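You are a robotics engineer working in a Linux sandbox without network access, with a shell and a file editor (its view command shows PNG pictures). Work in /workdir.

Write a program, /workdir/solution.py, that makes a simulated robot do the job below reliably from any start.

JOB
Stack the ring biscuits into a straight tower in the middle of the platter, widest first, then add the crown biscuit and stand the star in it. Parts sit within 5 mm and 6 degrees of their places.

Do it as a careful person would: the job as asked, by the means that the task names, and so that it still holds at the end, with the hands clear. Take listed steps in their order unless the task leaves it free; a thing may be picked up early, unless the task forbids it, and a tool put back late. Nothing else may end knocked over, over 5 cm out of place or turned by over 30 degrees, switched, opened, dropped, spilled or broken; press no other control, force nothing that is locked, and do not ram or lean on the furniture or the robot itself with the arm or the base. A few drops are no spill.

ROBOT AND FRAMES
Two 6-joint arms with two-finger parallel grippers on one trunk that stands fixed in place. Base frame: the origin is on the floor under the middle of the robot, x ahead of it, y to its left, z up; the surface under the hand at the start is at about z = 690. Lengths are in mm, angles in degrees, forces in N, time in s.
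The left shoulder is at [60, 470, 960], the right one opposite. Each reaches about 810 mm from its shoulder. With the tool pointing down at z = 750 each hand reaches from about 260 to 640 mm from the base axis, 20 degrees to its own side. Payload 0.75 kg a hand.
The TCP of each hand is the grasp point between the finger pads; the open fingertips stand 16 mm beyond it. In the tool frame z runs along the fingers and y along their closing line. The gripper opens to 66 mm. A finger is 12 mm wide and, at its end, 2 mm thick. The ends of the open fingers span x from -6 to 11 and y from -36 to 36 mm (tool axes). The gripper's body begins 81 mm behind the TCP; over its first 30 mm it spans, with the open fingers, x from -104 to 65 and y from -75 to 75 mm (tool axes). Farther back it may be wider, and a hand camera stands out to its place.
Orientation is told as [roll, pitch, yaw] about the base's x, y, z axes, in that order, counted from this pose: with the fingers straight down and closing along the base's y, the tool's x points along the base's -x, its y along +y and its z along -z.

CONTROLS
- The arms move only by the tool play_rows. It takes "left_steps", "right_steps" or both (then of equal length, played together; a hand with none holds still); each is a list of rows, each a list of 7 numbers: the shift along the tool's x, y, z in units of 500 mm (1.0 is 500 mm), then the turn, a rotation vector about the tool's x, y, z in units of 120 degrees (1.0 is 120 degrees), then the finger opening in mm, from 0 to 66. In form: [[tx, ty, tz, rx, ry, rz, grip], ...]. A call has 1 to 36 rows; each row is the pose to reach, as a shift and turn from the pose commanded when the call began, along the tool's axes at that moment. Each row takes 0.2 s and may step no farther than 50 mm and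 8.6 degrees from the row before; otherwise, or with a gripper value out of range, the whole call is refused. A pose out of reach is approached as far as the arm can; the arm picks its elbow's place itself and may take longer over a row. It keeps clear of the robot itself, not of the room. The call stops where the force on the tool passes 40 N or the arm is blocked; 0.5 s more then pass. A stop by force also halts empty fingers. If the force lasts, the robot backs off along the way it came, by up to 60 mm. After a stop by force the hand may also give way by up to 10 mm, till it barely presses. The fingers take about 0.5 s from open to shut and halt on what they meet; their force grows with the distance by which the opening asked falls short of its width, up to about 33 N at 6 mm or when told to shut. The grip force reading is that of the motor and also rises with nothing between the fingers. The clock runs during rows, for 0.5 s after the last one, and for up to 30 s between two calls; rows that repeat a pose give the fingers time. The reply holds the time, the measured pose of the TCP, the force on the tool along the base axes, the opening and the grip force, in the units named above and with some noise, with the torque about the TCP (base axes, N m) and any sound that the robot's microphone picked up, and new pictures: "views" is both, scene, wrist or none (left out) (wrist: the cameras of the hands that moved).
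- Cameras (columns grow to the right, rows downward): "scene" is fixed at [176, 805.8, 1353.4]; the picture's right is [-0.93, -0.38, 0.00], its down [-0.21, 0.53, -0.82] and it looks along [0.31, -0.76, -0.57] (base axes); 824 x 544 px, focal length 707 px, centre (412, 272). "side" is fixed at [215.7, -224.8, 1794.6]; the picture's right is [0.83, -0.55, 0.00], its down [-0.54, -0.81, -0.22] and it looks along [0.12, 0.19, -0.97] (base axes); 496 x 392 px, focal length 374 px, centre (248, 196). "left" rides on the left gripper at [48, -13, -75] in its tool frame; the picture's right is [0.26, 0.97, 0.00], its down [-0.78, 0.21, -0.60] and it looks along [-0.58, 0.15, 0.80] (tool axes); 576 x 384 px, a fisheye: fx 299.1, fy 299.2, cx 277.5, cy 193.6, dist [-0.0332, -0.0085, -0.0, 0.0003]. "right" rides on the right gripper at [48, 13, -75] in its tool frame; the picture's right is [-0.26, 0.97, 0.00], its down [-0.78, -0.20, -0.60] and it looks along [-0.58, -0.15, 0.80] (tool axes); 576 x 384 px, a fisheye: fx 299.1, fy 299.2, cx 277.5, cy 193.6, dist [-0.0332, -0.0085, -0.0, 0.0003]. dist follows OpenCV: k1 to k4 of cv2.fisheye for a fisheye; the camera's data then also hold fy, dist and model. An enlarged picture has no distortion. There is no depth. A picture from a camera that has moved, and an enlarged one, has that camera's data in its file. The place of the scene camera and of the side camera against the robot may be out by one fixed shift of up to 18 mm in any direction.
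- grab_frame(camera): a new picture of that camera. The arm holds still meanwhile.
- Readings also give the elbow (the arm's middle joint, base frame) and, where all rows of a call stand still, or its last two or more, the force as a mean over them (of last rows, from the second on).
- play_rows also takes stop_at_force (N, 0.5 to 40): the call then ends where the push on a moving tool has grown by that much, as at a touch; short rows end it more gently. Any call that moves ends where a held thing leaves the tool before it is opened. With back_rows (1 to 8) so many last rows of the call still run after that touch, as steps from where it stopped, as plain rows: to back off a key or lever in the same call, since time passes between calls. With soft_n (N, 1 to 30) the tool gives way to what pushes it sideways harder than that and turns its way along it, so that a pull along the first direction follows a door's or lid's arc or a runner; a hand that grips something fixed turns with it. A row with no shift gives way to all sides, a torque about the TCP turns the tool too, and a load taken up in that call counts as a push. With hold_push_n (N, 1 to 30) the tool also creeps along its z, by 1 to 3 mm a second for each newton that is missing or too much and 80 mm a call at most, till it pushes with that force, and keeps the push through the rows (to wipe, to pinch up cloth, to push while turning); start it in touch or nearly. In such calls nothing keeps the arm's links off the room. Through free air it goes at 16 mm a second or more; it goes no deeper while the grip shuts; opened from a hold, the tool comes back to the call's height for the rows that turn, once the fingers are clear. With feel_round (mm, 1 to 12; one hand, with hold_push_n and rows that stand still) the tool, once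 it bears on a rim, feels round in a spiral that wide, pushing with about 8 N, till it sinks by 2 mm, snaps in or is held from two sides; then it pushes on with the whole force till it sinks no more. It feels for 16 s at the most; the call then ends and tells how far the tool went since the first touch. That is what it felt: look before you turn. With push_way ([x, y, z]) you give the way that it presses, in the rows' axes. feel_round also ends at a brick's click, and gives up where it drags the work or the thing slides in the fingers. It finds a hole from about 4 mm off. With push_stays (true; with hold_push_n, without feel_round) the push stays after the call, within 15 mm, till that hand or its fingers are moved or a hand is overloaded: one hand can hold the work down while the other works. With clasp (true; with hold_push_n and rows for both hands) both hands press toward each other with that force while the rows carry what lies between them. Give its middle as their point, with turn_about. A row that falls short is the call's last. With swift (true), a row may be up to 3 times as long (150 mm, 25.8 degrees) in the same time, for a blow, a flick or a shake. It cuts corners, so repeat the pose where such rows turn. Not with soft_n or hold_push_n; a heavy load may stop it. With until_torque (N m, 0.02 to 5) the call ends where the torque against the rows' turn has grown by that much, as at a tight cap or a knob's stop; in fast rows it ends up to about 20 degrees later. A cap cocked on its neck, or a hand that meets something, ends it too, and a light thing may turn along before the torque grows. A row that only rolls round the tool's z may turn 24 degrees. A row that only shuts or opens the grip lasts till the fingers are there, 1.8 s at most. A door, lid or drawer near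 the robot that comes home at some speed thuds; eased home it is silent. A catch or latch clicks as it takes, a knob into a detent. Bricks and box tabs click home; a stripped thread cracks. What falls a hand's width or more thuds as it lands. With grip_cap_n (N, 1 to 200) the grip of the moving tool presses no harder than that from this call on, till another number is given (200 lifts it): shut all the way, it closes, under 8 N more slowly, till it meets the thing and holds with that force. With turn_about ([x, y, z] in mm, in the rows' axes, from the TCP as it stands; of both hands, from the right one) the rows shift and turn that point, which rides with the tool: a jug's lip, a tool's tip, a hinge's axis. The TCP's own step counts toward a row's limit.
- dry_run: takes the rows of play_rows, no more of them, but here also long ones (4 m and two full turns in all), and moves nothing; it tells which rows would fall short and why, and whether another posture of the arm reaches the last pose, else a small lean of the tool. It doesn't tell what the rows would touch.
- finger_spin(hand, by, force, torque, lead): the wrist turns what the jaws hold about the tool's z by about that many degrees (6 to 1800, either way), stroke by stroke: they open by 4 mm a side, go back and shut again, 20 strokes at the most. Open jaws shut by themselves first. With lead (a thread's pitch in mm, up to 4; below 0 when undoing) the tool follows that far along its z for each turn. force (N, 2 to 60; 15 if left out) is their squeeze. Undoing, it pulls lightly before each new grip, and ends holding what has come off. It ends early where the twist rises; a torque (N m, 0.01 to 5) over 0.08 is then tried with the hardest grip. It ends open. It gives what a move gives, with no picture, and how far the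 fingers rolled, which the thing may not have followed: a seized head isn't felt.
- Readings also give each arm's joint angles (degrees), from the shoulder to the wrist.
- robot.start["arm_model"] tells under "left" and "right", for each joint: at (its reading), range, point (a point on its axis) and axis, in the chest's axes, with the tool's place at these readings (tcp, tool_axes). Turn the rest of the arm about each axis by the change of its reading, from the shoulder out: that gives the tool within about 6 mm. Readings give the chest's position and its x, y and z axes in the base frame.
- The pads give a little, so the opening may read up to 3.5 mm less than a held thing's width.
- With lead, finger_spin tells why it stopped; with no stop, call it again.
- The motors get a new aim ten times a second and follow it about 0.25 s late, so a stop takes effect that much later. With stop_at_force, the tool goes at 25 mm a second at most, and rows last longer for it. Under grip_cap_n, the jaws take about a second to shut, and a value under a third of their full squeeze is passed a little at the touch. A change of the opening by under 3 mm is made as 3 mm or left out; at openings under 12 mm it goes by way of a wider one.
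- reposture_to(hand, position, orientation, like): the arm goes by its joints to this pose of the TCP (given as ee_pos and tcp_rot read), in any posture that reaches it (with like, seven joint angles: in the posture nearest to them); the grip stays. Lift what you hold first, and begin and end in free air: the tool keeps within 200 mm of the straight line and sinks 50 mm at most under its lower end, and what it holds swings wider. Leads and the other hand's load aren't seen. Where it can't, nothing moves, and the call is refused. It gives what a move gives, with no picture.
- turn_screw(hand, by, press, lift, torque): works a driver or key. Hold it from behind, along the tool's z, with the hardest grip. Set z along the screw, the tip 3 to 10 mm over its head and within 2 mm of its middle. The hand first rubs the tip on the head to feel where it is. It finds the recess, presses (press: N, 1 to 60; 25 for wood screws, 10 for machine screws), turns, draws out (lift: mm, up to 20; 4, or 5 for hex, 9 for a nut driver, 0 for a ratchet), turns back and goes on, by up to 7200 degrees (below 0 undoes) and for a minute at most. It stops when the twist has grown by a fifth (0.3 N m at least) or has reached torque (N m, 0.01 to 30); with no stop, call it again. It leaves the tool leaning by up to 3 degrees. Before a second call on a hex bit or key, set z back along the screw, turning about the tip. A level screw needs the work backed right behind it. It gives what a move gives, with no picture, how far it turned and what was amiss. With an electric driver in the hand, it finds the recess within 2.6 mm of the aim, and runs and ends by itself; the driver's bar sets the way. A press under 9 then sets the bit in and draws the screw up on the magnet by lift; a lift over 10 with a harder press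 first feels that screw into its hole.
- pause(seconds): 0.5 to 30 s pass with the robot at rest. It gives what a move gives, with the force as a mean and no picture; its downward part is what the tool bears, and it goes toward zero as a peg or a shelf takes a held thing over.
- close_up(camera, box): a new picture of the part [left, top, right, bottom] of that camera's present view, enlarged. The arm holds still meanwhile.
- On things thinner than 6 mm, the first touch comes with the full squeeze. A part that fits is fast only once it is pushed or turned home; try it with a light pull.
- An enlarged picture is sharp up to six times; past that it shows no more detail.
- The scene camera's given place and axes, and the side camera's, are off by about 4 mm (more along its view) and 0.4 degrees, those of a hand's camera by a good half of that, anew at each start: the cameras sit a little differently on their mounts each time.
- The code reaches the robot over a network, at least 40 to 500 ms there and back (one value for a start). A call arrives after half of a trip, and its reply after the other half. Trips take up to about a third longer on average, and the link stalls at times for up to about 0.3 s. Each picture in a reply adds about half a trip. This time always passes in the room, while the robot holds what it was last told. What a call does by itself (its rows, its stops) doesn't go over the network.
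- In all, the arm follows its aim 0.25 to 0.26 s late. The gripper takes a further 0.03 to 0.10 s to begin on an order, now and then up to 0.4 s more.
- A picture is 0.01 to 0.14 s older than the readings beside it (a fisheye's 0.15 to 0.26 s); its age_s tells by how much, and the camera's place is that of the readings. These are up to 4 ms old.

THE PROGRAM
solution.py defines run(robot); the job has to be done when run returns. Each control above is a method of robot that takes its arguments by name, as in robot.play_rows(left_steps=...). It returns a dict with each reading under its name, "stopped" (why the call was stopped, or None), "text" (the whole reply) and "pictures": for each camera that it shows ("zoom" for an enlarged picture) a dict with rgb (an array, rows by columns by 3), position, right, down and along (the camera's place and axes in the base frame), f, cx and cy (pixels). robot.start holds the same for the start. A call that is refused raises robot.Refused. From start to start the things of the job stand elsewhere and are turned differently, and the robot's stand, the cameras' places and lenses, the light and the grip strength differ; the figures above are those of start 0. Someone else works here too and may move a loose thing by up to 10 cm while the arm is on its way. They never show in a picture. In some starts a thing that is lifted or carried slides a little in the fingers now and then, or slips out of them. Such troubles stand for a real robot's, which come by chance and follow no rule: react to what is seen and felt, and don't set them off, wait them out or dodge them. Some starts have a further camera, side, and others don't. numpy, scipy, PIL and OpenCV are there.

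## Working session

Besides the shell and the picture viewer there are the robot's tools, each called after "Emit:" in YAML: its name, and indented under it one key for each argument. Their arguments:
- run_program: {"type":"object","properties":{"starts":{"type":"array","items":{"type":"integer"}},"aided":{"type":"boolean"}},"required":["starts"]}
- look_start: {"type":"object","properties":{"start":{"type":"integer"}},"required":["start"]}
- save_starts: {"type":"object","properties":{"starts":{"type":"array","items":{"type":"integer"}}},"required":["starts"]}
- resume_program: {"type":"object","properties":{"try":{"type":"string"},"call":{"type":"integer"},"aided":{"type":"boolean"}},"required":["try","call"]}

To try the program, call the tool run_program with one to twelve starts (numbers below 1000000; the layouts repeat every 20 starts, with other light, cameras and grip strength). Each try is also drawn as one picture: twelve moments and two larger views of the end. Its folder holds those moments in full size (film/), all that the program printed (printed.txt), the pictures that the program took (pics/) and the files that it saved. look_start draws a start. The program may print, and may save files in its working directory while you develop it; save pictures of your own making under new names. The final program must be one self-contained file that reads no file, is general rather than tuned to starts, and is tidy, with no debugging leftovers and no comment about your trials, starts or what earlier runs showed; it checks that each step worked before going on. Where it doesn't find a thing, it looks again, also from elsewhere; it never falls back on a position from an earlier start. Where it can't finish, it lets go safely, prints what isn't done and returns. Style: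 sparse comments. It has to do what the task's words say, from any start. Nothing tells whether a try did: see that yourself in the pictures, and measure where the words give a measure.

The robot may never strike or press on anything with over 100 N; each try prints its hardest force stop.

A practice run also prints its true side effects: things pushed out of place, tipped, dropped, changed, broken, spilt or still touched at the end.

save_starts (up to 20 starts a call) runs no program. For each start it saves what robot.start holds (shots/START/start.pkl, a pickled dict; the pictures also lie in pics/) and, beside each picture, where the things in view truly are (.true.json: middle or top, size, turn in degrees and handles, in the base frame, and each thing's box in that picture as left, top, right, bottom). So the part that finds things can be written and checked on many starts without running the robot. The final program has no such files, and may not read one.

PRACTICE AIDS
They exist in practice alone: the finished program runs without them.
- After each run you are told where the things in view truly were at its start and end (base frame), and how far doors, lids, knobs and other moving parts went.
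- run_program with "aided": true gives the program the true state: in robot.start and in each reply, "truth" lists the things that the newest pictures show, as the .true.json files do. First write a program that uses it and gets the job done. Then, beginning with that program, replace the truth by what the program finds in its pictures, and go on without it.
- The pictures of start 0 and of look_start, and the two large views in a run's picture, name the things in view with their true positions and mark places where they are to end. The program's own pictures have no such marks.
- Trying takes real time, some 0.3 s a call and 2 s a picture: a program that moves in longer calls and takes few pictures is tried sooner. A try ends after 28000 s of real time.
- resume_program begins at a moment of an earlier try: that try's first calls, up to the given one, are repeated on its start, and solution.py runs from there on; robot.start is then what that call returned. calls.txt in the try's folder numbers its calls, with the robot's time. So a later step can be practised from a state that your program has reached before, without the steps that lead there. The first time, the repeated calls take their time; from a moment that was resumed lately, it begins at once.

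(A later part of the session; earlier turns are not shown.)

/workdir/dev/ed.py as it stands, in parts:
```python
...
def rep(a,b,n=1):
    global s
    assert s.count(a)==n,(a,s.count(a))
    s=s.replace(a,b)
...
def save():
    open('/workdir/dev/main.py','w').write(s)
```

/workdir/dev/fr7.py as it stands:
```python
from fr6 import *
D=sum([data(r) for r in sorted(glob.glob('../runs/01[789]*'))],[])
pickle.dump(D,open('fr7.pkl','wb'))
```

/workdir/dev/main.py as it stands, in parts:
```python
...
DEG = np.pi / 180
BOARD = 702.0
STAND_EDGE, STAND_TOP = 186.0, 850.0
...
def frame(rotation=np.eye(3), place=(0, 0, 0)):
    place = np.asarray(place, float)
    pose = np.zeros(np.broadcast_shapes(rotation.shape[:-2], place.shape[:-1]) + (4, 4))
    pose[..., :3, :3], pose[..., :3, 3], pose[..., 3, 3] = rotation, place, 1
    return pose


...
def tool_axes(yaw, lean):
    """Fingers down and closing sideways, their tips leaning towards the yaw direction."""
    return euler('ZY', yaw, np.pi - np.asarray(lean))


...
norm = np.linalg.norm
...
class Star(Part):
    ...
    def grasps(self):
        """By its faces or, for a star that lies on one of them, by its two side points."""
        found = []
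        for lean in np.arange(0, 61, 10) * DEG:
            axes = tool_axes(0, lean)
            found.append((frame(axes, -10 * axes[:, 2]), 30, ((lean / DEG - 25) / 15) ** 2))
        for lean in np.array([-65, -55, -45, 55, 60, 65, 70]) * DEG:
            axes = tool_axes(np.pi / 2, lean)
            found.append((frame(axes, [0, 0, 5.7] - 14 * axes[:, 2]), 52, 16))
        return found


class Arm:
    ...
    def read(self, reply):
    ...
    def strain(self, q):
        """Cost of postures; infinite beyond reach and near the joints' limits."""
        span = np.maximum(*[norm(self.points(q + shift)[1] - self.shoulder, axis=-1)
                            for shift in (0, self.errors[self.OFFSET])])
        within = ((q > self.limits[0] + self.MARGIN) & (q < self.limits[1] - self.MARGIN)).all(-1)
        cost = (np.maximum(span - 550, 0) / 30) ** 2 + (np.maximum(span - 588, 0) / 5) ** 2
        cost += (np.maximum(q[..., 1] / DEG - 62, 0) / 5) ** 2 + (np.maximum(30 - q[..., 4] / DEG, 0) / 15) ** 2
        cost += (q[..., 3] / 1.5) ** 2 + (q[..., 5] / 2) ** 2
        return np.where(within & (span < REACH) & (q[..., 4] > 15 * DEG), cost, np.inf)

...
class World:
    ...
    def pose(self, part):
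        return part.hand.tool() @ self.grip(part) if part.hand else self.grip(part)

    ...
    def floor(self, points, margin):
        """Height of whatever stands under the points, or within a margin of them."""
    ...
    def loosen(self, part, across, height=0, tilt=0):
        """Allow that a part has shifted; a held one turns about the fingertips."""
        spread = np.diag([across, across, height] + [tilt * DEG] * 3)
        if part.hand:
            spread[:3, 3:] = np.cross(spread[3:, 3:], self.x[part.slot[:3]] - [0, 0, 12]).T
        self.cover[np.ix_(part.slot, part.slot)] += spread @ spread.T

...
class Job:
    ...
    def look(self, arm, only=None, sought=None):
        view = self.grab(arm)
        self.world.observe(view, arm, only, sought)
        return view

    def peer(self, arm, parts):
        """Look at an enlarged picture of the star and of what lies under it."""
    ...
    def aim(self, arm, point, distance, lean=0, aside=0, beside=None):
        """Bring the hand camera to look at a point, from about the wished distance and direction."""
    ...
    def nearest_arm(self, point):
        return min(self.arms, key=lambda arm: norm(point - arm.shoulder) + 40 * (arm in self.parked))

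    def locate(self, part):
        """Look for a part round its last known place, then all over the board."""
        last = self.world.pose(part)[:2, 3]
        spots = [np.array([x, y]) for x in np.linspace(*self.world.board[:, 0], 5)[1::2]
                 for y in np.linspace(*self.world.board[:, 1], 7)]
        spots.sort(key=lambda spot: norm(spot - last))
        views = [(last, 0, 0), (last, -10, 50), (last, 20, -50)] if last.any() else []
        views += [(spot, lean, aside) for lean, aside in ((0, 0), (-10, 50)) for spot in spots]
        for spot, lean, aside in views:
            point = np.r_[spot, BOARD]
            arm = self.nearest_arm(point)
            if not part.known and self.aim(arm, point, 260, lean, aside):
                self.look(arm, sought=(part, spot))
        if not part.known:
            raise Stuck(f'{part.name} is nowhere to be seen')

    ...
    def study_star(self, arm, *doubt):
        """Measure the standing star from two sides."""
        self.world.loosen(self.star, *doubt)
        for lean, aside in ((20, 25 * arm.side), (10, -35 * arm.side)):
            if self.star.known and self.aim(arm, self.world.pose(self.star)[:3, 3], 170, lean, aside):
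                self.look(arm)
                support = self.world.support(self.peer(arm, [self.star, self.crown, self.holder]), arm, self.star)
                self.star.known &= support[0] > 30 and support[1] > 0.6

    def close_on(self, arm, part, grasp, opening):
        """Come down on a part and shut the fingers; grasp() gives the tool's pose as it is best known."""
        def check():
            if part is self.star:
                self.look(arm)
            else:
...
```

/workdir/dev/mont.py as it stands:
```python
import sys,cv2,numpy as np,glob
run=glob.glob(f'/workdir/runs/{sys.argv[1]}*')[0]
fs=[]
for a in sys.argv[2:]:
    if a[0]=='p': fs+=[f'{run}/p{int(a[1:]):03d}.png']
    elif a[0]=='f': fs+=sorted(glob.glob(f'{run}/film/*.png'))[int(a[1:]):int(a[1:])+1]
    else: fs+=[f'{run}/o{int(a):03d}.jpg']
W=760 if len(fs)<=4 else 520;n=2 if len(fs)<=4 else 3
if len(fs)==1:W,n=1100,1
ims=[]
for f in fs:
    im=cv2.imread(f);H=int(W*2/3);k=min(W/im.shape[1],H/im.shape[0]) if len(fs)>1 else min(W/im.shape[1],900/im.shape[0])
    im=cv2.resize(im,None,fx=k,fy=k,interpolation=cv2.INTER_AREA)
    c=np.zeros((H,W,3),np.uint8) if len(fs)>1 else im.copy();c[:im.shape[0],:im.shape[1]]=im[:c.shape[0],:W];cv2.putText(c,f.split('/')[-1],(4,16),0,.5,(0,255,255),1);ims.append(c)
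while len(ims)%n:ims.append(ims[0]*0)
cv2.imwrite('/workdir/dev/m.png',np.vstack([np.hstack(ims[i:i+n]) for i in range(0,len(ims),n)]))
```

```bash
cd /workdir; cat dev/hook.py; cat dev/mk.sh; cat dev/pt.py; cat dev/sum.py; ls dev
```

```text
# ---- debug hook (development only) ----
import pickle, time, traceback, copy
np.set_printoptions(precision=1, suppress=True, linewidth=220)
RESUME = None
U = np.array([1, 1, 1, 1 / DEG, 1 / DEG, 1 / DEG])
DEBUG = dict(n=0, t=0, truth=None, overlay=OVERLAY if 'OVERLAY' in globals() else True, pic=None, force=None, calls=[])


class Spy:
    def __init__(self, robot):
        self._robot, self.start, self.Refused = robot, robot.start, robot.Refused

    def __getattr__(self, name):
        f = getattr(self._robot, name)

        def call(**kw):
            try:
                r = f(**kw)
            except self.Refused as e:
                say('REFUSED', name, str(e)[:200])
                raise
            DEBUG['n'] += 1
            DEBUG['t'] = r.get('time', DEBUG['t'])
            if r.get('truth'):
                DEBUG['truth'] = r['truth']
                for p in JOB[0].world.parts if JOB else ():
                    if true_of(p):
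                        DEBUG.setdefault('seen', {})[p.name] = true_of(p)['centre']
            if r.get('pictures'):
                DEBUG['pic'] = list(r['pictures'].values())[0]
            if 'left_wrist_force' in r:
                DEBUG['last'] = {k: v for k, v in r.items() if k not in ('pictures', 'text', 'truth')}
            extra = {k: v for k, v in r.items() if k not in KEYS and 'times; it has' not in k}
            if extra or r.get('stopped'):
                say('  reply', name, r.get('stopped'), str(extra)[:300])
            DEBUG['calls'].append((name, kw, {k: v for k, v in r.items() if k not in ('pictures', 'text')}))
            return r
        return call


KEYS = {'taken', 'left_mean force', 'right_mean force', "left joints allow a turn about the tool's z of", "right joints allow a turn about the tool's z of", 'stopped', 'text', 'time', 'chest position', 'chest axes', 'truth', 'pictures'} | {
    h + k for h in ('left', 'right') for k in
    ('_ee_pos', '_tcp_rot', '_wrist_force', '_ft_torque', '_opening', '_gripper_force', '_joint angles', '_elbow')}


def say(*a):
    head = '[%3d %5.0fs]' % (DEBUG['n'], DEBUG['t'])
    if DEBUG.get('file'):
        print(head, *a, file=DEBUG['file'], flush=True)
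    if not DEBUG.get('file') or str(a[0]).split()[0:1] in (['TROUBLE'], ['REFUSED'], ['END']):
        print(head, *a)


def true_of(part):
    T = DEBUG['truth'] or []
    if part.name.startswith('ring'):
        c = [t for t in T if t['name'] == 'ring biscuit']
        c = [t for t in c if abs(max(t['size']) - (144 - 8 * int(part.name.split()[1]))) < 3.5]
    else:
        c = [t for t in T if {'crown': 'crown', 'platter': 'platter', 'star': 'star', 'holder': 'xxx'}[part.name] in t['name']]
    return c[0] if c else None


def overlay(job, arm, view, camera):
    if not DEBUG['overlay']:
        return
    W = job.world
    im = np.ascontiguousarray(DEBUG['pic']['rgb'][..., ::-1])
    k = 2 if im.shape[0] < 500 else 1.5
    im = cv2.resize(im, None, fx=k, fy=k, interpolation=cv2.INTER_CUBIC)
    parts = [p for p in W.parts if p.known]
    owner, gap, depth, _, agrees = W.match(view, camera, parts, True, 7)
    for s, o, g, a, d, px in zip(view.spot, owner, gap, agrees, depth, view.pixel):
        c = (255, 0, 255) if o < 0 or abs(g) > 6 or not a else (0, 255, 0) if abs(g) < 0.6 + 0.7 * d * px else (0, 0, 255) if g < 0 else (0, 255, 255)
        cv2.circle(im, tuple(int(v) for v in (s + 0.5) * k), 1, c, -1)
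    for p in parts:
        s = view.project(camera, W.pose(p)[None, :3, 3])[0]
        cv2.putText(im, p.name.split()[-1], tuple(int(v) for v in (s + 0.5) * k), 0, 0.45, (0, 0, 0), 1)
    for s in view.project(camera, apply(arm.tool(), fingers(FINGER_OUTLINE[1:4], arm.opening))):
        cv2.circle(im, tuple(int(v) for v in (s + 0.5) * k), 2, (255, 255, 0), -1)
    cv2.imwrite('o%03d.jpg' % DEBUG['n'], im, [cv2.IMWRITE_JPEG_QUALITY, 88])


def snapshot(job):
    robot = job.robot
    job.robot = None
    for a in job.arms:
        a.robot = None
    try:
        state = dict(job={k: v for k, v in job.__dict__.items() if k not in ('survey', 'blue', 'order', 'crown', 'robot', 'world', 'arms', 'platter', 'biscuits', 'parked', 'star', 'holder')},
                     board=job.world.board, x=job.world.x.copy(), cover=job.world.cover.astype(np.float64),
                     arms=[{k: (v.name if isinstance(v, Part) else copy.deepcopy(v)) for k, v in a.__dict__.items() if k != 'lens'} | {'tint': a.lens.tint} for a in job.arms],
                     parts=[{k: (v.name if isinstance(v, Arm) else copy.deepcopy(v)) for k, v in p.__dict__.items()} for p in job.world.parts])
    finally:
        job.robot = robot
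        for a in job.arms:
            a.robot = robot
    return state


def wrap(cls, name, after):
    old = getattr(cls, name)

    def new(self, *a, **k):
        r = old(self, *a, **k)
        after(self, r, *a, **k)
        return r
    setattr(cls, name, new)


JOB = []
SNAPS, PICS = {}, {}
_observe = World.observe


def observe(self, view, arm, *a, **k):
    job = JOB[0]
    if DEBUG['n'] not in SNAPS:
        SNAPS[DEBUG['n']] = (arm.name, snapshot(job), DEBUG['truth'])
        cv2.imwrite('p%03d.png' % DEBUG['n'], DEBUG['pic']['rgb'][..., ::-1])
        PICS[DEBUG['n']] = {k: v for k, v in DEBUG['pic'].items() if k != 'rgb'}
    c0, before = arm.camera(), {p for p in self.parts if p.known}
    x0 = self.x.copy()
    t = time.process_time()
    r = _observe(self, view, arm, *a, **k)
    now = {p for p in self.parts if p.known}
    moved = [(p.name, self.x[p.slot[:3]] - x0[p.slot[:3]]) for p in now & before if norm(self.x[p.slot[:3]] - x0[p.slot[:3]]) > 1.0]
    say('  look', arm.name, 'cam', difference(c0, arm.camera()) * U, '+', [p.name for p in now - before], '-', [p.name for p in before - now],
        moved if len(moved) < 4 else '%d moved' % len(moved), '%.1fs' % (time.process_time() - t) if time.process_time() - t > .5 else '')
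    overlay(job, arm, view, arm.camera())
    return r


World.observe = observe


def report(job, parts=None):
    W = job.world
    for p in parts or W.parts:
        t = true_of(p)
        P = W.pose(p)
        say('   ', p.name, 'known' if p.known else 'UNKNOWN', P[:3, 3], 'tilt %.1f' % (np.arccos(min(1, P[2, 2])) / DEG),
            ('true', t['centre'], t['tilt'], t['foot_top_z']) if t else '')


def errors(job):
    W, t0 = job.world, true_of(job.platter)
    T = DEBUG.setdefault('seen', {})
    out = []
    for p in job.order:
        if p.stacked and p.name in T and 'platter' in T:
            out.append('%s %s/%s' % (p.name.split()[-1], (W.pose(p) - W.pose(job.platter))[:2, 3], (np.array(T[p.name]) - T['platter'])[:2].astype(int)))
    say('  est/true', *out)


def force(arm):
    return np.array(DEBUG['last'][arm.name + '_wrist_force']), DEBUG['last'][arm.name + '_gripper_force']


wrap(Job, 'survey', lambda s, r: (say('survey done', 'board', s.world.board.ravel()), report(s)))
wrap(Job, 'inspect', lambda s, r: (say('INSPECTED'), errors(s)))
wrap(Job, 'calibrate_fingers', lambda s, r, arm: say('  fingers', arm.name, r, arm.eye[:3, 3] - arm.mount[:3, 3]))
wrap(Job, 'route', lambda s, r, part, *a, **k: say('PLAN', part.name, '%.1f' % r[0], *(
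    (r[1].name, 'lean %.0f' % (np.arcsin(r[2][0, 2]) / DEG), 'aside %.0f' % r[2][1, 3], 'open %.0f' % r[3], 'spin %.0f' % (r[4] / DEG),
     'to', r[5][:3, 3]) if len(r) > 1 else ())))
wrap(Arm, 'settle', lambda s, r, pose, *a, **k: say('  settle', s.name, difference(pose, s.tool()) * U, force(s)[0]))
wrap(Arm, 'glide', lambda s, r, pose, *a, **k: say('  glide', s.name, difference(pose, s.tool()) * U, force(s)[0]))
wrap(Job, 'travel', lambda s, r, arm, pose, *a, **k: say('  travel', arm.name, pose[:3, 3], difference(pose, arm.tool()) * U))
wrap(Arm, 'set_grip', lambda s, r, o, *a, **k: say('  grip', s.name, '%.0f' % o, s.opening, force(s)[1]))
wrap(Job, 'lift', lambda s, r, arm, part, *a, **k: (say('PICKED', part.name), report(s, [part])))
wrap(Job, 'deliver', lambda s, r, arm, part, *a, **k: (say('PLACED', part.name), report(s, [part])))
wrap(Job, 'watch', lambda s, r, arm, part, *a, **k: say('  watch', part.name, np.array([r[0], 100 * r[1], 100 * r[2]]), s.world.pose(part)[:3, 3], s.world.pose(part)[:2, 2] / DEG, 'true', (lambda t: t and (t['centre'], t['tilt'], t['yaw']))(true_of(part))))
wrap(Job, 'peer', lambda s, v, arm, parts: say('  peer', arm.name, np.array(s.world.support(v, arm, s.star)) * [1, 100, 100], 'rel', (s.world.pose(s.star) - s.world.pose(s.crown))[:3, 3], s.world.pose(s.star)[:2, 2] / DEG, 'yaw %.0f' % (np.arctan2(*s.world.pose(s.star)[1::-1, 0]) / DEG), 'true', [(lambda t: t and (t['centre'], t['tilt'], t['yaw']))(true_of(p)) for p in (s.star, s.crown)]))
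_init = Trouble.__init__
Trouble.__init__ = lambda self, *a: (say('TROUBLE', *a), _init(self, *a))[1]


def run(robot):
    spy = Spy(robot)
    DEBUG['file'] = open('dbg.txt', 'w')
    if RESUME:
        spy.start = pickle.load(open(RESUME[0], 'rb'))['start']
    job = Job(spy)
    JOB.append(job)
    if RESUME:
        DEBUG['n'] = RESUME[1]
        restore(job, *RESUME)
    t = time.process_time()
    try:
        job.run()
    except Exception:
        print(traceback.format_exc())
    say('END cpu %.0f' % (time.process_time() - t))
    report(job)
    pickle.dump(dict(start={k: v for k, v in spy.start.items() if k != 'text'}, snaps=SNAPS, pics=PICS, calls=DEBUG['calls']), open('log.pkl', 'wb'))


def restore(job, path, n):
    name, s, _ = pickle.load(open(path, 'rb'))['snaps'][n]
    job.__dict__.update({k: v for k, v in s['job'].items() if k != 'robot'})
    job.world.x[:], job.world.cover = s['x'], s['cover']
    job.world.board = s.get('board', s['job'].get('board'))
    job.surveyed = True
    arms, parts = {a.name: a for a in job.arms}, {p.name: p for p in job.world.parts}
    for a, d in zip(job.arms, s['arms']):
        a.__dict__.update({k: v for k, v in d.items() if k not in ('robot', 'errors', 'load')})
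        a.load = parts.get(d['load'])
    for p, d in zip(job.world.parts, s['parts']):
        p.__dict__.update({k: v for k, v in d.items() if k in ('axes', 'known', 'stacked', 'grip', 'tries')})
        p.hand = arms.get(d['hand'])


def replay(run, n):
    import glob
    path = glob.glob(f'/workdir/runs/{run}*')[0]
    L = pickle.load(open(path + '/log.pkl', 'rb'))
    job = Job(type('R', (), dict(start=L['start'])))
    restore(job, path + '/log.pkl', n)
    pic = dict(L['pics'][n], rgb=cv2.imread(path + '/p%03d.png' % n)[..., ::-1])
    DEBUG.update(pic=pic, n=n, truth=L['snaps'][n][2])
    JOB[:] = [job]
    return job, job.arms[L['snaps'][n][0] == 'right'], View(pic, job.arms[L['snaps'][n][0] == 'right'].lens.tint)
#!/bin/sh
cd /workdir; cat dev/main.py dev/hook.py > solution.py; cp solution.py dev/dbg.py
if [ -n "$1" ]; then echo "RESUME = ('$(ls -d /workdir/runs/$1*)/log.pkl', $2)" >> solution.py; fi
if [ -n "$3" ]; then cat dev/$3 >> solution.py; fi
python -c "import solution"
from main import *
import pickle,sys,time
from cal1 import truth
np.set_printoptions(precision=0,suppress=True,linewidth=200)
MOVE=int(sys.argv[1])>=100
rng=np.random.default_rng(int(sys.argv[1]))
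for i in map(int,sys.argv[2:]) if sys.argv[2:] else range(20):
    S=pickle.load(open(f'../shots/{i}/start.pkl','rb'))
    job=Job(type('R',(),dict(start=S)));W=job.world
    for a in job.arms:
        a.errors[:6]=rng.normal(0,1,6)*[1,2,2,2,2,2]*DEG;a.errors[9:12]=rng.normal(0,5,3)
    off=np.r_[rng.normal(0,6,2),0]
    T=truth(i)
    for t in T:
        c=np.array(t['centre'])+off;n=t['name']
        if n=='ring biscuit': W.put(W.biscuits[int(round((136-max(t['size']))/8))],frame(place=[*c[:2],708.5]),1)
        if 'crown' in n: W.put(job.crown,frame(place=c),1)
        if 'platter' in n: W.put(job.platter,frame(place=c),1);W.board=c[:2]+[[-240,-420],[140,420]]
        if 'star' in n:
            job.facing=euler('Z',np.pi/2);W.put(job.star,frame(job.facing,[*c[:2],750]),1);W.put(job.holder,frame(place=[*c[:2],718]),1)
    out=[];t0=time.time()
    for p in job.order:
        if not p.known: out.append('?');W.put(p,job.seat(p),1);continue
        if MOVE and p.hole and p.radius>45:
            for _ in range(50):
                c=W.pose(p)[:2,3]+rng.normal(0,40,2)
                if norm(c-W.pose(p)[:2,3])<100 and all(norm(c-W.pose(o)[:2,3])>o.radius+p.radius+5 for o in W.known() if o is not p) and (c>W.board[0]+p.radius).all() and (c<W.board[1]-p.radius).all():
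                    W.put(p,frame(place=[*c,708.5]),1);break
        for k in range(3):
            way=job.route(p,[job.seat(p)])
            if not np.isfinite(way[0]): out.append(p.name+' INF');W.put(p,job.seat(p),1);break
            W.put(p,way[5],1)
            done=job.seated(p,1)
            out.append('%s%.0f%s%s'%(way[1].name[0],way[0],'/%.0f'%(np.arcsin(way[2][0,2])/DEG) if not -.3<way[2][0,2]<.6 else '','' if done else '>'))
            if done:break
        if p is job.star and np.isfinite(way[0]):
            out.append('keep %.0f'%job.stands(way[1],p,job.seat(p),[(way[2],way[3],0)],p.SPINS)[0][0]+' turn %.0f'%job.plan(p,job.seat(p),job.seat(p),p.SPINS)[0])
    print(i,W.pose(job.platter)[:2,3],' '.join(out),'%.0fs'%(time.time()-t0),flush=True)
import sys,glob,re,pickle,numpy as np
for run in sorted(sum([glob.glob('/workdir/runs/%s*'%a) for a in sys.argv[1:]],[])):
    L=open(run+'/dbg.txt').read().splitlines()
    seq=[]
    for l in L:
        m=re.search(r'(PLACED|TROUBLE|INSPECTED) ?(.*)',l)
        if m: seq.append({'PLACED':m[2].replace('ring ',''),'TROUBLE':'!'+l[1:4].strip(),'INSPECTED':'I'}[m[1]])
    print(run[14:],' '.join(seq))
    e=[l for l in L if 'est/true' in l]
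    if e:
        v=np.array([[float(x) for x in (a+' '+b).split()] for a,b in re.findall(r'\[([^\]]*)\]/\[([^\]]*)\]',e[-1])]).reshape(-1,4)
        if len(v):print('   true off',np.round(np.hypot(v[:,2],v[:,3]),1),'est err max %.1f'%np.hypot(*(v[:,:2]-v[:,2:]).T).max())
    g=[l[1:4].strip()+re.search(r"- \[[^\]]*\]",l)[0] for l in L if re.search(r"look.*- \['",l)]
    if g:print('   gone',*g)
a.png
a1.py
base.py
cal1.pkl
cal1.py
cal2.py
cal3.py
cal4.pkl
cal4.py
cal5.py
cal6.py
col.py
col2.py
col3.py
dbg.py
e1.py
e2.py
ed.py
exp.py
fr.py
fr2.py
fr3.py
fr4.py
fr5.py
fr6.py
fr7.pkl
fr7.py
fr8.py
hook.py
kin.py
m.png
m0.png
m1.png
m2.png
m3.png
main.py
main_v1.py
main_v2.py
main_v3.py
main_v4.py
mk.sh
mont.py
p085.png
p091.png
p156.png
p256.png
p401.png
p529.png
p615.png
pt.py
shape.npy
show1.py
snap.pkl
st.py
star1.py
star2.py
sum.py
t1.py
t2.py
t3.py
t4.py
t5.py
tip.py
vis0.py
w0.png
w1.png
```

```bash
cd /workdir/dev; cp main.py main_v5.py; cat > e3.py <<'EOF'
exec(open('/workdir/dev/ed.py').read())
rep('''        self.world.loosen(self.star, *doubt)
        for lean, aside in ((20, 25 * arm.side), (10, -35 * arm.side)):
            if self.star.known and self.aim(arm, self.world.pose(self.star)[:3, 3], 170, lean, aside):
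                self.look(arm)
                support = self.world.support(self.peer(arm, [self.star, self.crown, self.holder]), arm, self.star)
                self.star.known &= support[0] > 30 and support[1] > 0.6
''','''        self.world.loosen(self.star, *doubt)
        shares = []
        for lean, aside in ((20, 25), (10, -35), (25, 60), (0, 0)):
            if self.star.known and self.aim(arm, self.world.pose(self.star)[:3, 3], 170, lean, aside * arm.side):
                self.look(arm)
                view = self.peer(arm, [self.star, self.crown, self.holder])
                length, share, _ = self.world.support(view, arm, self.star)
                shares.append(share * (length > 30))
                if len(shares) > 1 and max(shares) > 0.55:
                    return
        self.star.known = False
''')
rep('''        last = self.world.pose(part)[:2, 3]
        spots = [np.array([x, y]) for x in np.linspace(*self.world.board[:, 0], 5)[1::2]
                 for y in np.linspace(*self.world.board[:, 1], 7)]
        spots.sort(key=lambda spot: norm(spot - last))
        views = [(last, 0, 0), (last, -10, 50), (last, 20, -50)] if last.any() else []
        views += [(spot, lean, aside) for lean, aside in ((0, 0), (-10, 50)) for spot in spots]
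        for spot, lean, aside in views:
            point = np.r_[spot, BOARD]
            arm = self.nearest_arm(point)
            if not part.known and self.aim(arm, point, 260, lean, aside):
                self.look(arm, sought=(part, spot))
''','''        last = self.world.pose(part)[:3, 3]
        last[2] = max(BOARD, self.world.floor(last, 10))
        spots = [np.array([x, y, BOARD]) for x in np.linspace(*self.world.board[:, 0], 5)[1::2]
                 for y in np.linspace(*self.world.board[:, 1], 7)]
        spots.sort(key=lambda spot: norm(spot - last))
        views = [(last, 0, 0), (last, -10, 50), (last, 20, -50)] if last[0] else []
        views += [(spot, lean, aside) for lean, aside in ((0, 0), (-10, 50)) for spot in spots]
        for spot, lean, aside in views:
            arm = self.nearest_arm(spot)
            if not part.known and self.aim(arm, spot, 260, lean, aside):
                self.look(arm, sought=(part, spot[:2]))
''')
rep('''        last[2] = max(BOARD, self.world.floor(last, 10))
''','''        last[2] = self.world.floor(last, 10) if last[0] > STAND_EDGE else BOARD
''')
save()
EOF
python e3.py; cat ed.py; grep -n "peer" ../runs/01[789]*/dbg.txt | awk '{print $1,$2,$3,$4,$5,$6,$7,$8,$9}' | sed 's/..\/runs\///; s/dbg.txt//' | tail -60 | cut -c1-70
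```

```text
s=open('/workdir/dev/main.py').read()
def rep(a,b,n=1):
    global s
    assert s.count(a)==n,(a,s.count(a))
    s=s.replace(a,b)
def between(a,b):
    i=s.index(a)
    return s[i:s.index(b,i)]
def swap(a,b,new):
    rep(between(a,b),new)
def save():
    open('/workdir/dev/main.py','w').write(s)
019_start28/:546:[345 714s] peer right [24.4 48.3 55.6] rel [-0.1
019_start28/:554:[351 730s] peer right [88.3 74. 83.3] rel [-0.2
019_start28/:558:[354 735s] peer right [80.4 70.9 83.3] rel [-0.3
019_start36/:541:[350 650s] peer right [77.2 81.5 83.3] rel [
019_start36/:545:[353 654s] peer right [74. 82.8 94.4] rel [
019_start36/:563:[367 691s] peer left [44.8 49.8 77.8] rel [-0.7
019_start36/:565:[368 691s] peer right [23.9 42.8 44.4] rel [
019_start36/:568:[370 696s] peer left [56.9 63. 77.8] rel [
019_start36/:570:[371 696s] peer right [39.7 50.8 72.2] rel [
019_start36/:574:[374 700s] peer left [71.6 73.1 77.8] rel [
019_start36/:576:[375 700s] peer right [43.7 56.2 50. ] rel
019_start36/:579:[377 703s] peer left [55.2 68.3 72.2] rel [
019_start36/:581:[378 703s] peer right [34.1 47.6 61.1] rel [
019_start36/:584:[380 706s] peer left [46.2 62.5 72.2] rel [
019_start36/:586:[381 706s] peer right [29.7 54.5 66.7] rel [
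019_start36/:594:[387 720s] peer right [74.8 73.3 72.2] rel [
019_start36/:598:[390 724s] peer right [63.2 66. 77.8] rel [
019_start36/:615:[403 755s] peer left [88.7 69. 94.4] rel [
019_start36/:619:[406 760s] peer left [76.8 78.4 83.3] rel [
019_start37/:499:[319 640s] peer right [76.3 81.3 88.9] rel [
019_start37/:503:[322 644s] peer right [63.5 81.6 83.3] rel [
019_start37/:521:[336 684s] peer left [35. 68.2 61.1] rel [-0.6
019_start37/:523:[337 684s] peer right [71.6 72.7 66.7] rel [-0.4
019_start37/:526:[339 687s] peer left [58. 73.4 61.1] rel [
019_start37/:528:[340 687s] peer right [75.9 73.7 72.2] rel [
019_start37/:532:[344 693s] peer left [57.2 73.6 55.6] rel [
019_start37/:534:[345 693s] peer right [63.9 73. 61.1] rel [
019_start37/:537:[347 696s] peer left [46.9 68.7 55.6] rel [
019_start37/:539:[348 696s] peer right [48.5 71.8 66.7] rel [
019_start37/:542:[350 699s] peer left [45.3 67.1 55.6] rel [
019_start37/:544:[351 699s] peer right [34.6 69. 55.6] rel [
019_start37/:552:[357 714s] peer right [88.2 69.3 83.3] rel [-0.2
019_start37/:556:[360 718s] peer right [68.6 71.3 83.3] rel [-0.3
019_start38/:434:[266 534s] peer right [80.4 79.6 94.4] rel [
019_start38/:438:[269 538s] peer right [58.7 81.5 77.8] rel [
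019_start38/:456:[283 581s] peer left [54.7 83.7 83.3] rel [-2.6
019_start38/:458:[284 581s] peer right [37.7 60.4 61.1] rel [-1.5
019_start38/:461:[286 585s] peer left [34.9 45.1 33.3] rel [
019_start38/:463:[287 585s] peer right [38.4 59.6 44.4] rel [
019_start38/:467:[292 592s] peer left [75.7 86.1 83.3] rel [
019_start38/:469:[293 592s] peer right [28. 53.2 50. ] rel
019_start38/:472:[295 596s] peer left [54.9 73.7 66.7] rel [-0.3
019_start38/:474:[296 596s] peer right [23.5 48.4 50. ] rel
019_start38/:477:[298 600s] peer left [40.5 73. 61.1] rel [
019_start38/:479:[299 600s] peer right [17.1 46.2 44.4] rel [
019_start38/:487:[305 615s] peer right [91.8 69.7 77.8] rel [
019_start38/:491:[308 619s] peer right [81.9 75.3 83.3] rel [
019_start52/:591:[356 616s] peer right [78.3 79.8 83.3] rel [
019_start52/:595:[359 620s] peer right [56.4 82.4 83.3] rel [
019_start52/:613:[372 647s] peer left [51.4 54.6 66.7] rel [-1.8
019_start52/:615:[373 647s] peer right [24.9 46.1 50. ] rel
019_start52/:618:[375 650s] peer left [55.9 55.9 72.2] rel [-0.9
019_start52/:620:[376 650s] peer right [34.7 58.2 66.7] rel [-0.7
019_start52/:624:[379 654s] peer left [65.1 66.7 66.7] rel [
019_start52/:626:[380 654s] peer right [35.1 57.6 44.4] rel [
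019_start52/:629:[382 656s] peer left [49.7 66.8 50. ] rel
019_start52/:631:[383 656s] peer right [32.7 54.7 38.9] rel [-0.8
019_start52/:634:[385 659s] peer left [32.1 60.5 44.4] rel [-0.8
019_start52/:636:[386 659s] peer right [23.3 54.9 55.6] rel [-0.7
019_start52/:644:[392 672s] peer right [30.3 38.9 55.6] rel [-0.2
```

```bash
cd /workdir; python dev/mont.py 019_start38 284 287 293 299 305 308
```

```text
(no output)
```

View /workdir/dev/m.png

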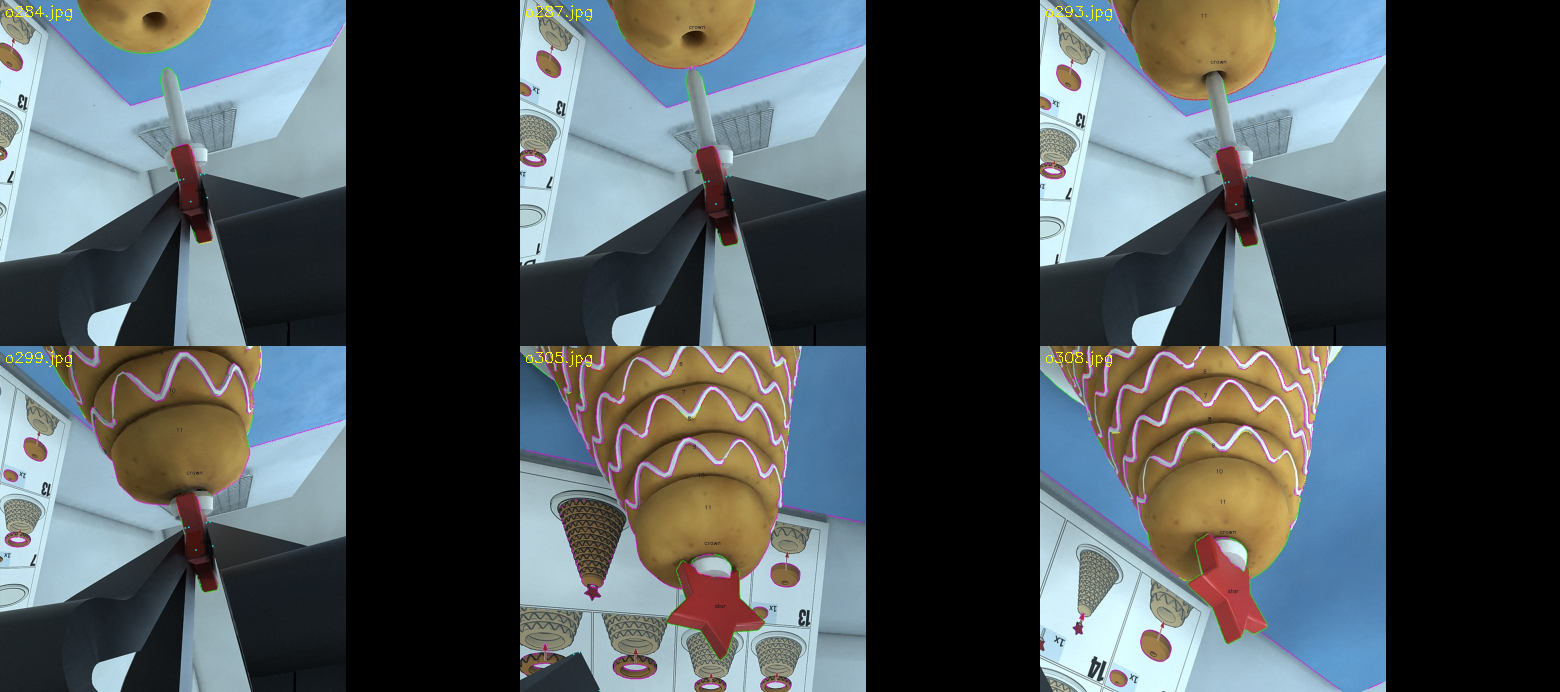

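```bash
cd /workdir; sed -n '405,500p' runs/019_start38/dbg.txt | cut -c1-230 | grep -v "  look\|travel"; python dev/sum.py 019
```

```text
[249   500s]   watch crown [124.3 100.  100. ] [324.8 -33.8 710.8] [0.  0.3] true ([324.0, -35.0, 711.0], 0, -90.0)
[249   500s]   settle left [-0.3 -0.2  0.4  0.1  0.2 -0.1] [-2.8  5.9  2.4]
[250   503s]   glide left [ 0.2  0.6 -0.3  0.2  0.   0.1] [-2.9  6.2  3. ]
[250   503s]   settle left [ 0.2  0.6 -0.3  0.2  0.   0.1] [-2.9  6.2  3. ]
[251   505s]   grip left 0 45.6 10.0
[252   508s]   glide left [-1.   0.6 -0.7  0.2  0.3 -0.1] [ 3.3 -5.9 -2.1]
[253   508s]   watch crown [104.8 100.  100. ] [324.2 -33.  745. ] [0.2 0.4] true ([324.0, -35.0, 745.0], 0, -90.0)
[253   508s] PICKED crown
[253   508s]     crown known [324.2 -33.  745. ] tilt 0.5 ('true', [324.0, -35.0, 745.0], 0, [736.0, 754.0])
[255   514s]   watch crown [54.2 98.7 66.7] [514.7  85.8 899.5] [0.  0.4] true ([511.0, 89.0, 900.0], 0, -70.0)
[256   516s]   glide left [ 0.3  0.5  1.2 -0.1 -0.2 -0.3] [ 1.1 -0.2  2.7]
[257   516s]   watch crown [ 42.3 100.   61.1] [513.9  86.3 877.9] [-0.4  0.1] true ([510.0, 90.0, 878.0], 1, -70.0)
[258   519s]   glide left [ 0.3 -0.5  1.2 -0.1 -0.2 -0.1] [ 1.3 -1.4  1.7]
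[258   519s]   settle left [ 0.3 -0.5  1.2 -0.1 -0.2 -0.1] [ 1.3 -1.4  1.7]
[259   520s]   grip left 57 56.6 0.1
[260   524s]   glide left [ 0.7 -0.1 -0.4  0.1  0.1  0.1] [ 0.1  0.3 -4.3]
[262   526s]   watch crown [ 55.7 100.   55.6] [513.7  85.2 866. ] [ 0. -0.] true ([510.0, 89.0, 865.0], 0, -70.0)
[262   526s] PLACED crown
[262   526s]     crown known [513.7  85.2 866. ] tilt 0.0 ('true', [510.0, 89.0, 865.0], 0, [856.0, 874.0])
[266   534s]   peer right [80.4 79.6 94.4] rel [ -90.1 -366.6 -116. ] [-0.3 -0. ] yaw 89 true [([429.0, -280.0, 737.0], 0, -90.0), ([510.0, 89.0, 865.0], 0, -70.0)]
[269   538s]   peer right [58.7 81.5 77.8] rel [ -90.3 -366.9 -116. ] [-0.3 -0. ] yaw 89 true [([429.0, -280.0, 737.0], 0, -90.0), ([510.0, 89.0, 865.0], 0, -70.0)]
[269   538s] PLAN star 12.0 right lean 60 aside -0 open 30 spin 180 to [513.8  85.2 890.9]
[272   549s]   glide right [ 0.4  1.3 -0.9  0.3 -0.  -0. ] [-4.8 -5.3  1.5]
[273   549s]   settle right [-0.   1.1 -0.5  0.3 -0.  -0. ] [-4.8 -5.3  1.5]
[274   554s]   glide right [ 0.6  0.6  0.2  0.1 -0.   0.1] [-4.2 -3.7  3.4]
[275   555s]   settle right [ 0.2  0.1  0.5  0.3 -0.   0.2] [ 4.5  5.6 -4.4]
[276   558s]   grip right 0 6.6 27.1
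[277   562s]   glide right [ 0.   0.7 -0.1  0.   0.1 -0.1] [ 4.6  5.5 -4.8]
[277   562s] PICKED star
[277   562s]     star known [ 423.5 -281.   799.9] tilt 0.1 ('true', [429.0, -280.0, 788.0], 0, [756.0, 819.0])
[283   581s]   peer left [54.7 83.7 83.3] rel [-2.6  0.1 70.6] [-0.5  0.1] yaw 90 true [([509.0, 89.0, 922.0], 0, 90.0), ([510.0, 89.0, 865.0], 0, -70.0)]
[284   581s]   peer right [37.7 60.4 61.1] rel [-1.5  0.  69.5] [-0.2  0.1] yaw 91 true [([509.0, 89.0, 922.0], 0, 90.0), ([510.0, 89.0, 865.0], 0, -70.0)]
[285   585s]   glide right [ 1.5 -0.4  0.4  0.1 -0.4 -0.1] [11.7  8.8 -2.5]
[286   585s]   peer left [34.9 45.1 33.3] rel [ 2.4 -0.2 58.3] [-0.5 -0.4] yaw 89 true [([513.0, 89.0, 915.0], 0, 88.0), ([510.0, 89.0, 865.0], 0, -70.0)]
[287   585s]   peer right [38.4 59.6 44.4] rel [ 2.1 -0.2 58.6] [-0.3 -0.3] yaw 88 true [([513.0, 89.0, 915.0], 0, 88.0), ([510.0, 89.0, 865.0], 0, -70.0)]
[290   590s]   settle right [ 1.   0.2 -0.4  0.4 -0.6 -0.9] [ 4.5  3.1 -2.7]
[291   592s]   glide right [-0.8  0.4 -0.3  0.1 -0.4  0.1] [-8.5 -7.9  0.8]
[292   592s]   peer left [75.7 86.1 83.3] rel [ 0.5  0.5 47.7] [-0.6 -0.6] yaw 88 true [([510.0, 89.0, 903.0], 0, 88.0), ([510.0, 89.0, 865.0], 0, -70.0)]
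[293   592s]   peer right [28.  53.2 50. ] rel [ 0.1  0.6 48. ] [-0.3 -0.6] yaw 88 true [([510.0, 89.0, 903.0], 0, 88.0), ([510.0, 89.0, 865.0], 0, -70.0)]
[294   596s]   glide right [-1.1  0.3 -0.3 -0.1 -0.2 -0.1] [-7.8 -5.7  0.6]
[295   596s]   peer left [54.9 73.7 66.7] rel [-0.3  0.  37. ] [-0.4  0.1] yaw 89 true [([509.0, 88.0, 892.0], 1, 89.0), ([509.0, 88.0, 865.0], 0, -70.0)]
[296   596s]   peer right [23.5 48.4 50. ] rel [-0.3  0.1 37.2] [-0.3  0.1] yaw 89 true [([509.0, 88.0, 892.0], 1, 89.0), ([509.0, 88.0, 865.0], 0, -70.0)]
[297   600s]   glide right [-0.3 -0.4 -0.9 -0.1 -0.2 -0.2] [1.5 2.3 1. ]
[298   600s]   peer left [40.5 73.  61.1] rel [ 0.7 -0.3 25.1] [-0.5  0.2] yaw 89 true [([510.0, 87.0, 880.0], 1, 89.0), ([510.0, 88.0, 865.0], 0, -70.0)]
[299   600s]   peer right [17.1 46.2 44.4] rel [ 0.4 -0.2 25.4] [-0.5  0.2] yaw 89 true [([510.0, 87.0, 879.0], 1, 89.0), ([510.0, 88.0, 865.0], 0, -70.0)]
[299   600s]   settle right [-0.3 -0.4 -0.4 -0.2 -0.5 -0. ] [1.5 2.3 1. ]
[301   607s]   grip right 18 17.7 0.1
[302   611s]   glide right [-0.2  1.   2.9  0.2 -0.1  0.2] [-1.   0.6 -3.1]
[305   615s]   peer right [91.8 69.7 77.8] rel [ 0.3  0.  24.5] [-1.2 -0.5] yaw 88 true [([510.0, 87.0, 878.0], 0, 89.0), ([510.0, 87.0, 865.0], 0, -70.0)]
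[308   619s]   peer right [81.9 75.3 83.3] rel [ 0.  -0.  24.5] [-0.9 -0.5] yaw 88 true [([510.0, 87.0, 878.0], 0, 89.0), ([510.0, 87.0, 865.0], 0, -70.0)]
[308   619s] PLACED star
[308   619s]     star known [513.3  83.6 890.6] tilt 1.1 ('true', [510.0, 87.0, 878.0], 0, [846.0, 909.0])
019_start25 1 2 3 4 5 6 7 8 9 10 11 crown star I
   true off [1.  0.  0.  0.  1.  0.  0.  2.  0.  0.  1.4 1.  2. ] est err max 1.4
019_start28 1 2 3 !97 4 5 6 7 8 9 10 10 11 crown !320 star I
   true off [1.  1.  1.4 1.  1.4 0.  1.4 1.4 0.  1.4 1.  1.  1. ] est err max 1.9
   gone 29- ['ring 3'] 181- ['ring 9']
019_start36 1 !69 2 2 3 4 5 6 7 8 8 8 9 10 11 crown star I
   true off [0.  1.4 1.  1.  2.  1.4 1.  0.  1.  1.4 2.2 1.  2. ] est err max 1.2
   gone 18- ['ring 2']
019_start37 1 2 3 4 5 6 6 7 8 9 10 11 crown star I
   true off [1.  1.  1.  1.  1.4 2.2 1.4 1.  0.  1.  0.  1.  1.4] est err max 1.6
019_start38 1 2 3 4 5 6 7 8 9 10 11 crown star I
   true off [1.  0.  2.  0.  1.  1.4 1.4 1.  1.  1.  1.  3.2 3.2] est err max 1.8
019_start52 1 2 2 3 3 4 5 5 6 7 8 9 10 10 11 11 crown star
```

```bash
cd /workdir/dev; nproc; (python pt.py 1 > /tmp/pt_old.txt &) ; sleep 1; cat > e3.py <<'EOF'
exec(open('/workdir/dev/ed.py').read())
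rep('''(np.maximum(span - 550, 0) / 30) ** 2 + (np.maximum(span - 588, 0) / 5) ** 2''','''(np.maximum(span - 550, 0) / 22) ** 2 + (np.maximum(span - 582, 0) / 5) ** 2''')
rep('''np.arange(0, 61, 10) * DEG:
            axes = tool_axes(0, lean)
            found.append((frame(axes, -10 * axes[:, 2]), 30, ((lean / DEG - 25) / 15) ** 2))''','''np.arange(0, 71, 10) * DEG:
            axes = tool_axes(0, lean)
            found.append((frame(axes, -10 * axes[:, 2]), 30, ((lean / DEG - 30) / 22) ** 2))''')
save()
EOF
sleep 3; python e3.py; python pt.py 1 > /tmp/pt_new.txt; sleep 5; paste -d'\n' /tmp/pt_old.txt /tmp/pt_new.txt
```

```text
2
0 [504. -12.] l2 r1 r0 l3 r1 l2 l2 r1 r1 r3 l4 l2 r4 keep 2 turn 3 3s
0 [504. -12.] l2 r1 r0 l3 r1 l2 l3 r1 r1 r3 l4 l2 r4/40 keep 1 turn 2 3s
1 [460.  41.] l1 r1 r1 l0 r1 l0 l0 l0 l0 r3 l2 l1 r4/40 keep 1 turn 1 3s
1 [460.  41.] l1 r2 r1 l0 r2 l0 l0 l0 l0 r3 l2 l1 r3/40 keep 1 turn 1 3s
2 [502. -62.] l4 r0 r0 l4 r0 l3 l4 r0 r0 r2 l5 r1 r3 keep 1 turn 1 3s
2 [502. -62.] l4 r0 r0 l5 r0 l3 l4 r0 r0 r2 l6/40 r2 r3 keep 1 turn 1 3s
3 [558. -13.] l4 r2 r2 l4 r2 l3 l4 r3 r2 r4 l5 r4 r8/50 keep 3 turn 8 2s
3 [558. -13.] l4 r3 r2 l4 r2 l4 l5 r3 r2 r4 l6/40 r4 r7/60 keep 3 turn 7 2s
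4 [400. -58.] l1 r0 r0 l1 r0 l1 r1 r1 r0 r2 l7/-35 r5/-25 r2 keep 0 turn 1 3s
4 [400. -58.] l1 r0 r0 l2 r0 l1 r1 r1 r0 r2 l7/-35 r5/-25 r2 keep 0 turn 1 3s
5 [403.  44.] l1 r1 r0 l1 r1 l0 l0 l1 l0 r4/-20 l5/-25 r6/-30 r3 keep 0 turn 1 3s
5 [403.  44.] l1 r1 r0 l1 r1 l0 l0 l1 l0 r4/-20 l5/-25 r6/-30 r3 keep 0 turn 1 3s
6 [459. -67.] l3 r0 r0 l3 r0 l2 r2 r0 r0 r1 l4 r1 r2 keep 0 turn 1 3s
6 [459. -67.] l4 r0 r0 l4 r0 l2 r3 r0 r0 r2 l5 r1 r2 keep 0 turn 1 3s
7 [446. -10.] l1 r0 r0 l1 r0 l0 l1 r0 r0 r2 l3 l3 r2 keep 1 turn 1 3s
7 [446. -10.] l1 r0 r0 l1 r0 l0 l1 r0 r0 r2 l3 l3 r3 keep 1 turn 1 3s
8 [563.  -2.] l3 r3 r2 l3 r3 l2 l3 l3 r3 r5 l5 l3 r10/50 keep 5 turn 10 2s
8 [563.  -2.] l3 r4 r3 l4 r3 l3 l4 l3 r3 r5 l5 l3 r8/60 keep 4 turn 8 2s
9 [462. -66.] l3 r0 r0 l3 r0 l2 r2 r0 r0 r1 l4 r1 r2 keep 0 turn 1 3s
9 [462. -66.] l3 r0 r0 l4 r0 l2 r3 r0 r0 r1 l5 r1 r2 keep 0 turn 1 3s
10 [457.  40.] l1 r1 r1 l0 r1 l0 l0 l0 l0 r3 l3 l1 r4/40 keep 1 turn 1 3s
10 [457.  40.] l1 r2 r1 l0 r2 l0 l0 l0 l0 r4 l3 l1 r4/40 keep 1 turn 1 3s
11 [455.  83.] l1 l1 r2 l0 r3 l0 l0 l0 l0 r5 l2 l1 r6/40 keep 3 turn 1 3s
11 [455.  83.] l1 l1 r3 l0 r4 l0 l0 l0 l0 r5 l2 l1 r5/50 keep 2 turn 1 3s
12 [562.  89.] l2 r0> l4 r3> l5 l1 r0> l4 l1 l1 l1 l2 r1> l1 l3 l1 r11/60 keep inf turn 5 13s
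12 [562.  89.] l2 r0> l4 r3> l6 l1 r0> l4 l1 l2 l1 l2 r1> l1 l3 l1 r8/60 keep inf turn 4 13s
13 [448.  44.] l1 r1 r1 l0 r1 l0 l0 l0 l0 r3 l3 l1 r4 keep 2 turn 1 3s
13 [448.  44.] l1 r2 r1 l0 r1 l0 l0 l0 l0 r3 l3 l1 r3/40 keep 1 turn 1 3s
14 [470.  88.] l1 l1 r3 l0 r4 l0 l0 l0 l0 r5 l1 l1 r7/50 keep 2 turn 1 3s
14 [470.  88.] l1 l1 r4 l0 r5 l0 l0 l0 l0 r6/40 l2 l1 r7/60 keep 2 turn 1 3s
15 [499.  -2.] l2 r2 r1 l2 r1 l1 l2 l1 r1 r3 l3 l1 r5/40 keep 1 turn 3 3s
15 [499.  -2.] l2 r2 r1 l2 r1 l1 l2 l1 r1 r4 l3 l1 r4/40 keep 2 turn 2 3s
16 [545.  42.] l2 r4 r3 l2 r4 l1 l2 l1 l2 r6 l3 l1 r11/60 keep 3 turn 5 2s
16 [545.  42.] l2 r5 r4 l2 r5 l1 l2 l1 l2 r6/40 l3 l1 r11/60 keep 6 turn 4 2s
17 [462.  37.] l1 r1 r1 l0 r1 l0 l0 l0 l0 r3 l2 l0 r4/40 keep 1 turn 1 3s
17 [462.  37.] l1 r1 r1 l0 r1 l0 l0 l0 l0 r3 l2 l0 r3/40 keep 1 turn 1 3s
18 [505.  93.] l1 l1 r5/40 l0 r6/40 l0 l0 l0 l0 r7/40 l2 l0 r12/60 keep 4 turn 1 3s
18 [505.  93.] l1 l2 r6/40 l0 r7/40 l0 l0 l0 l0 r8/45 l2 l0 r12/70 keep 4 turn 1 3s
19 [454.  44.] l1 r2 r1 l0 r2 l0 l0 l0 l0 r3 l2 l1 r4/40 keep 1 turn 1 3s
19 [454.  44.] l1 r2 r1 l0 r2 l0 l0 l0 l0 r4 l2 l1 r4/40 keep 1 turn 1 3s
```

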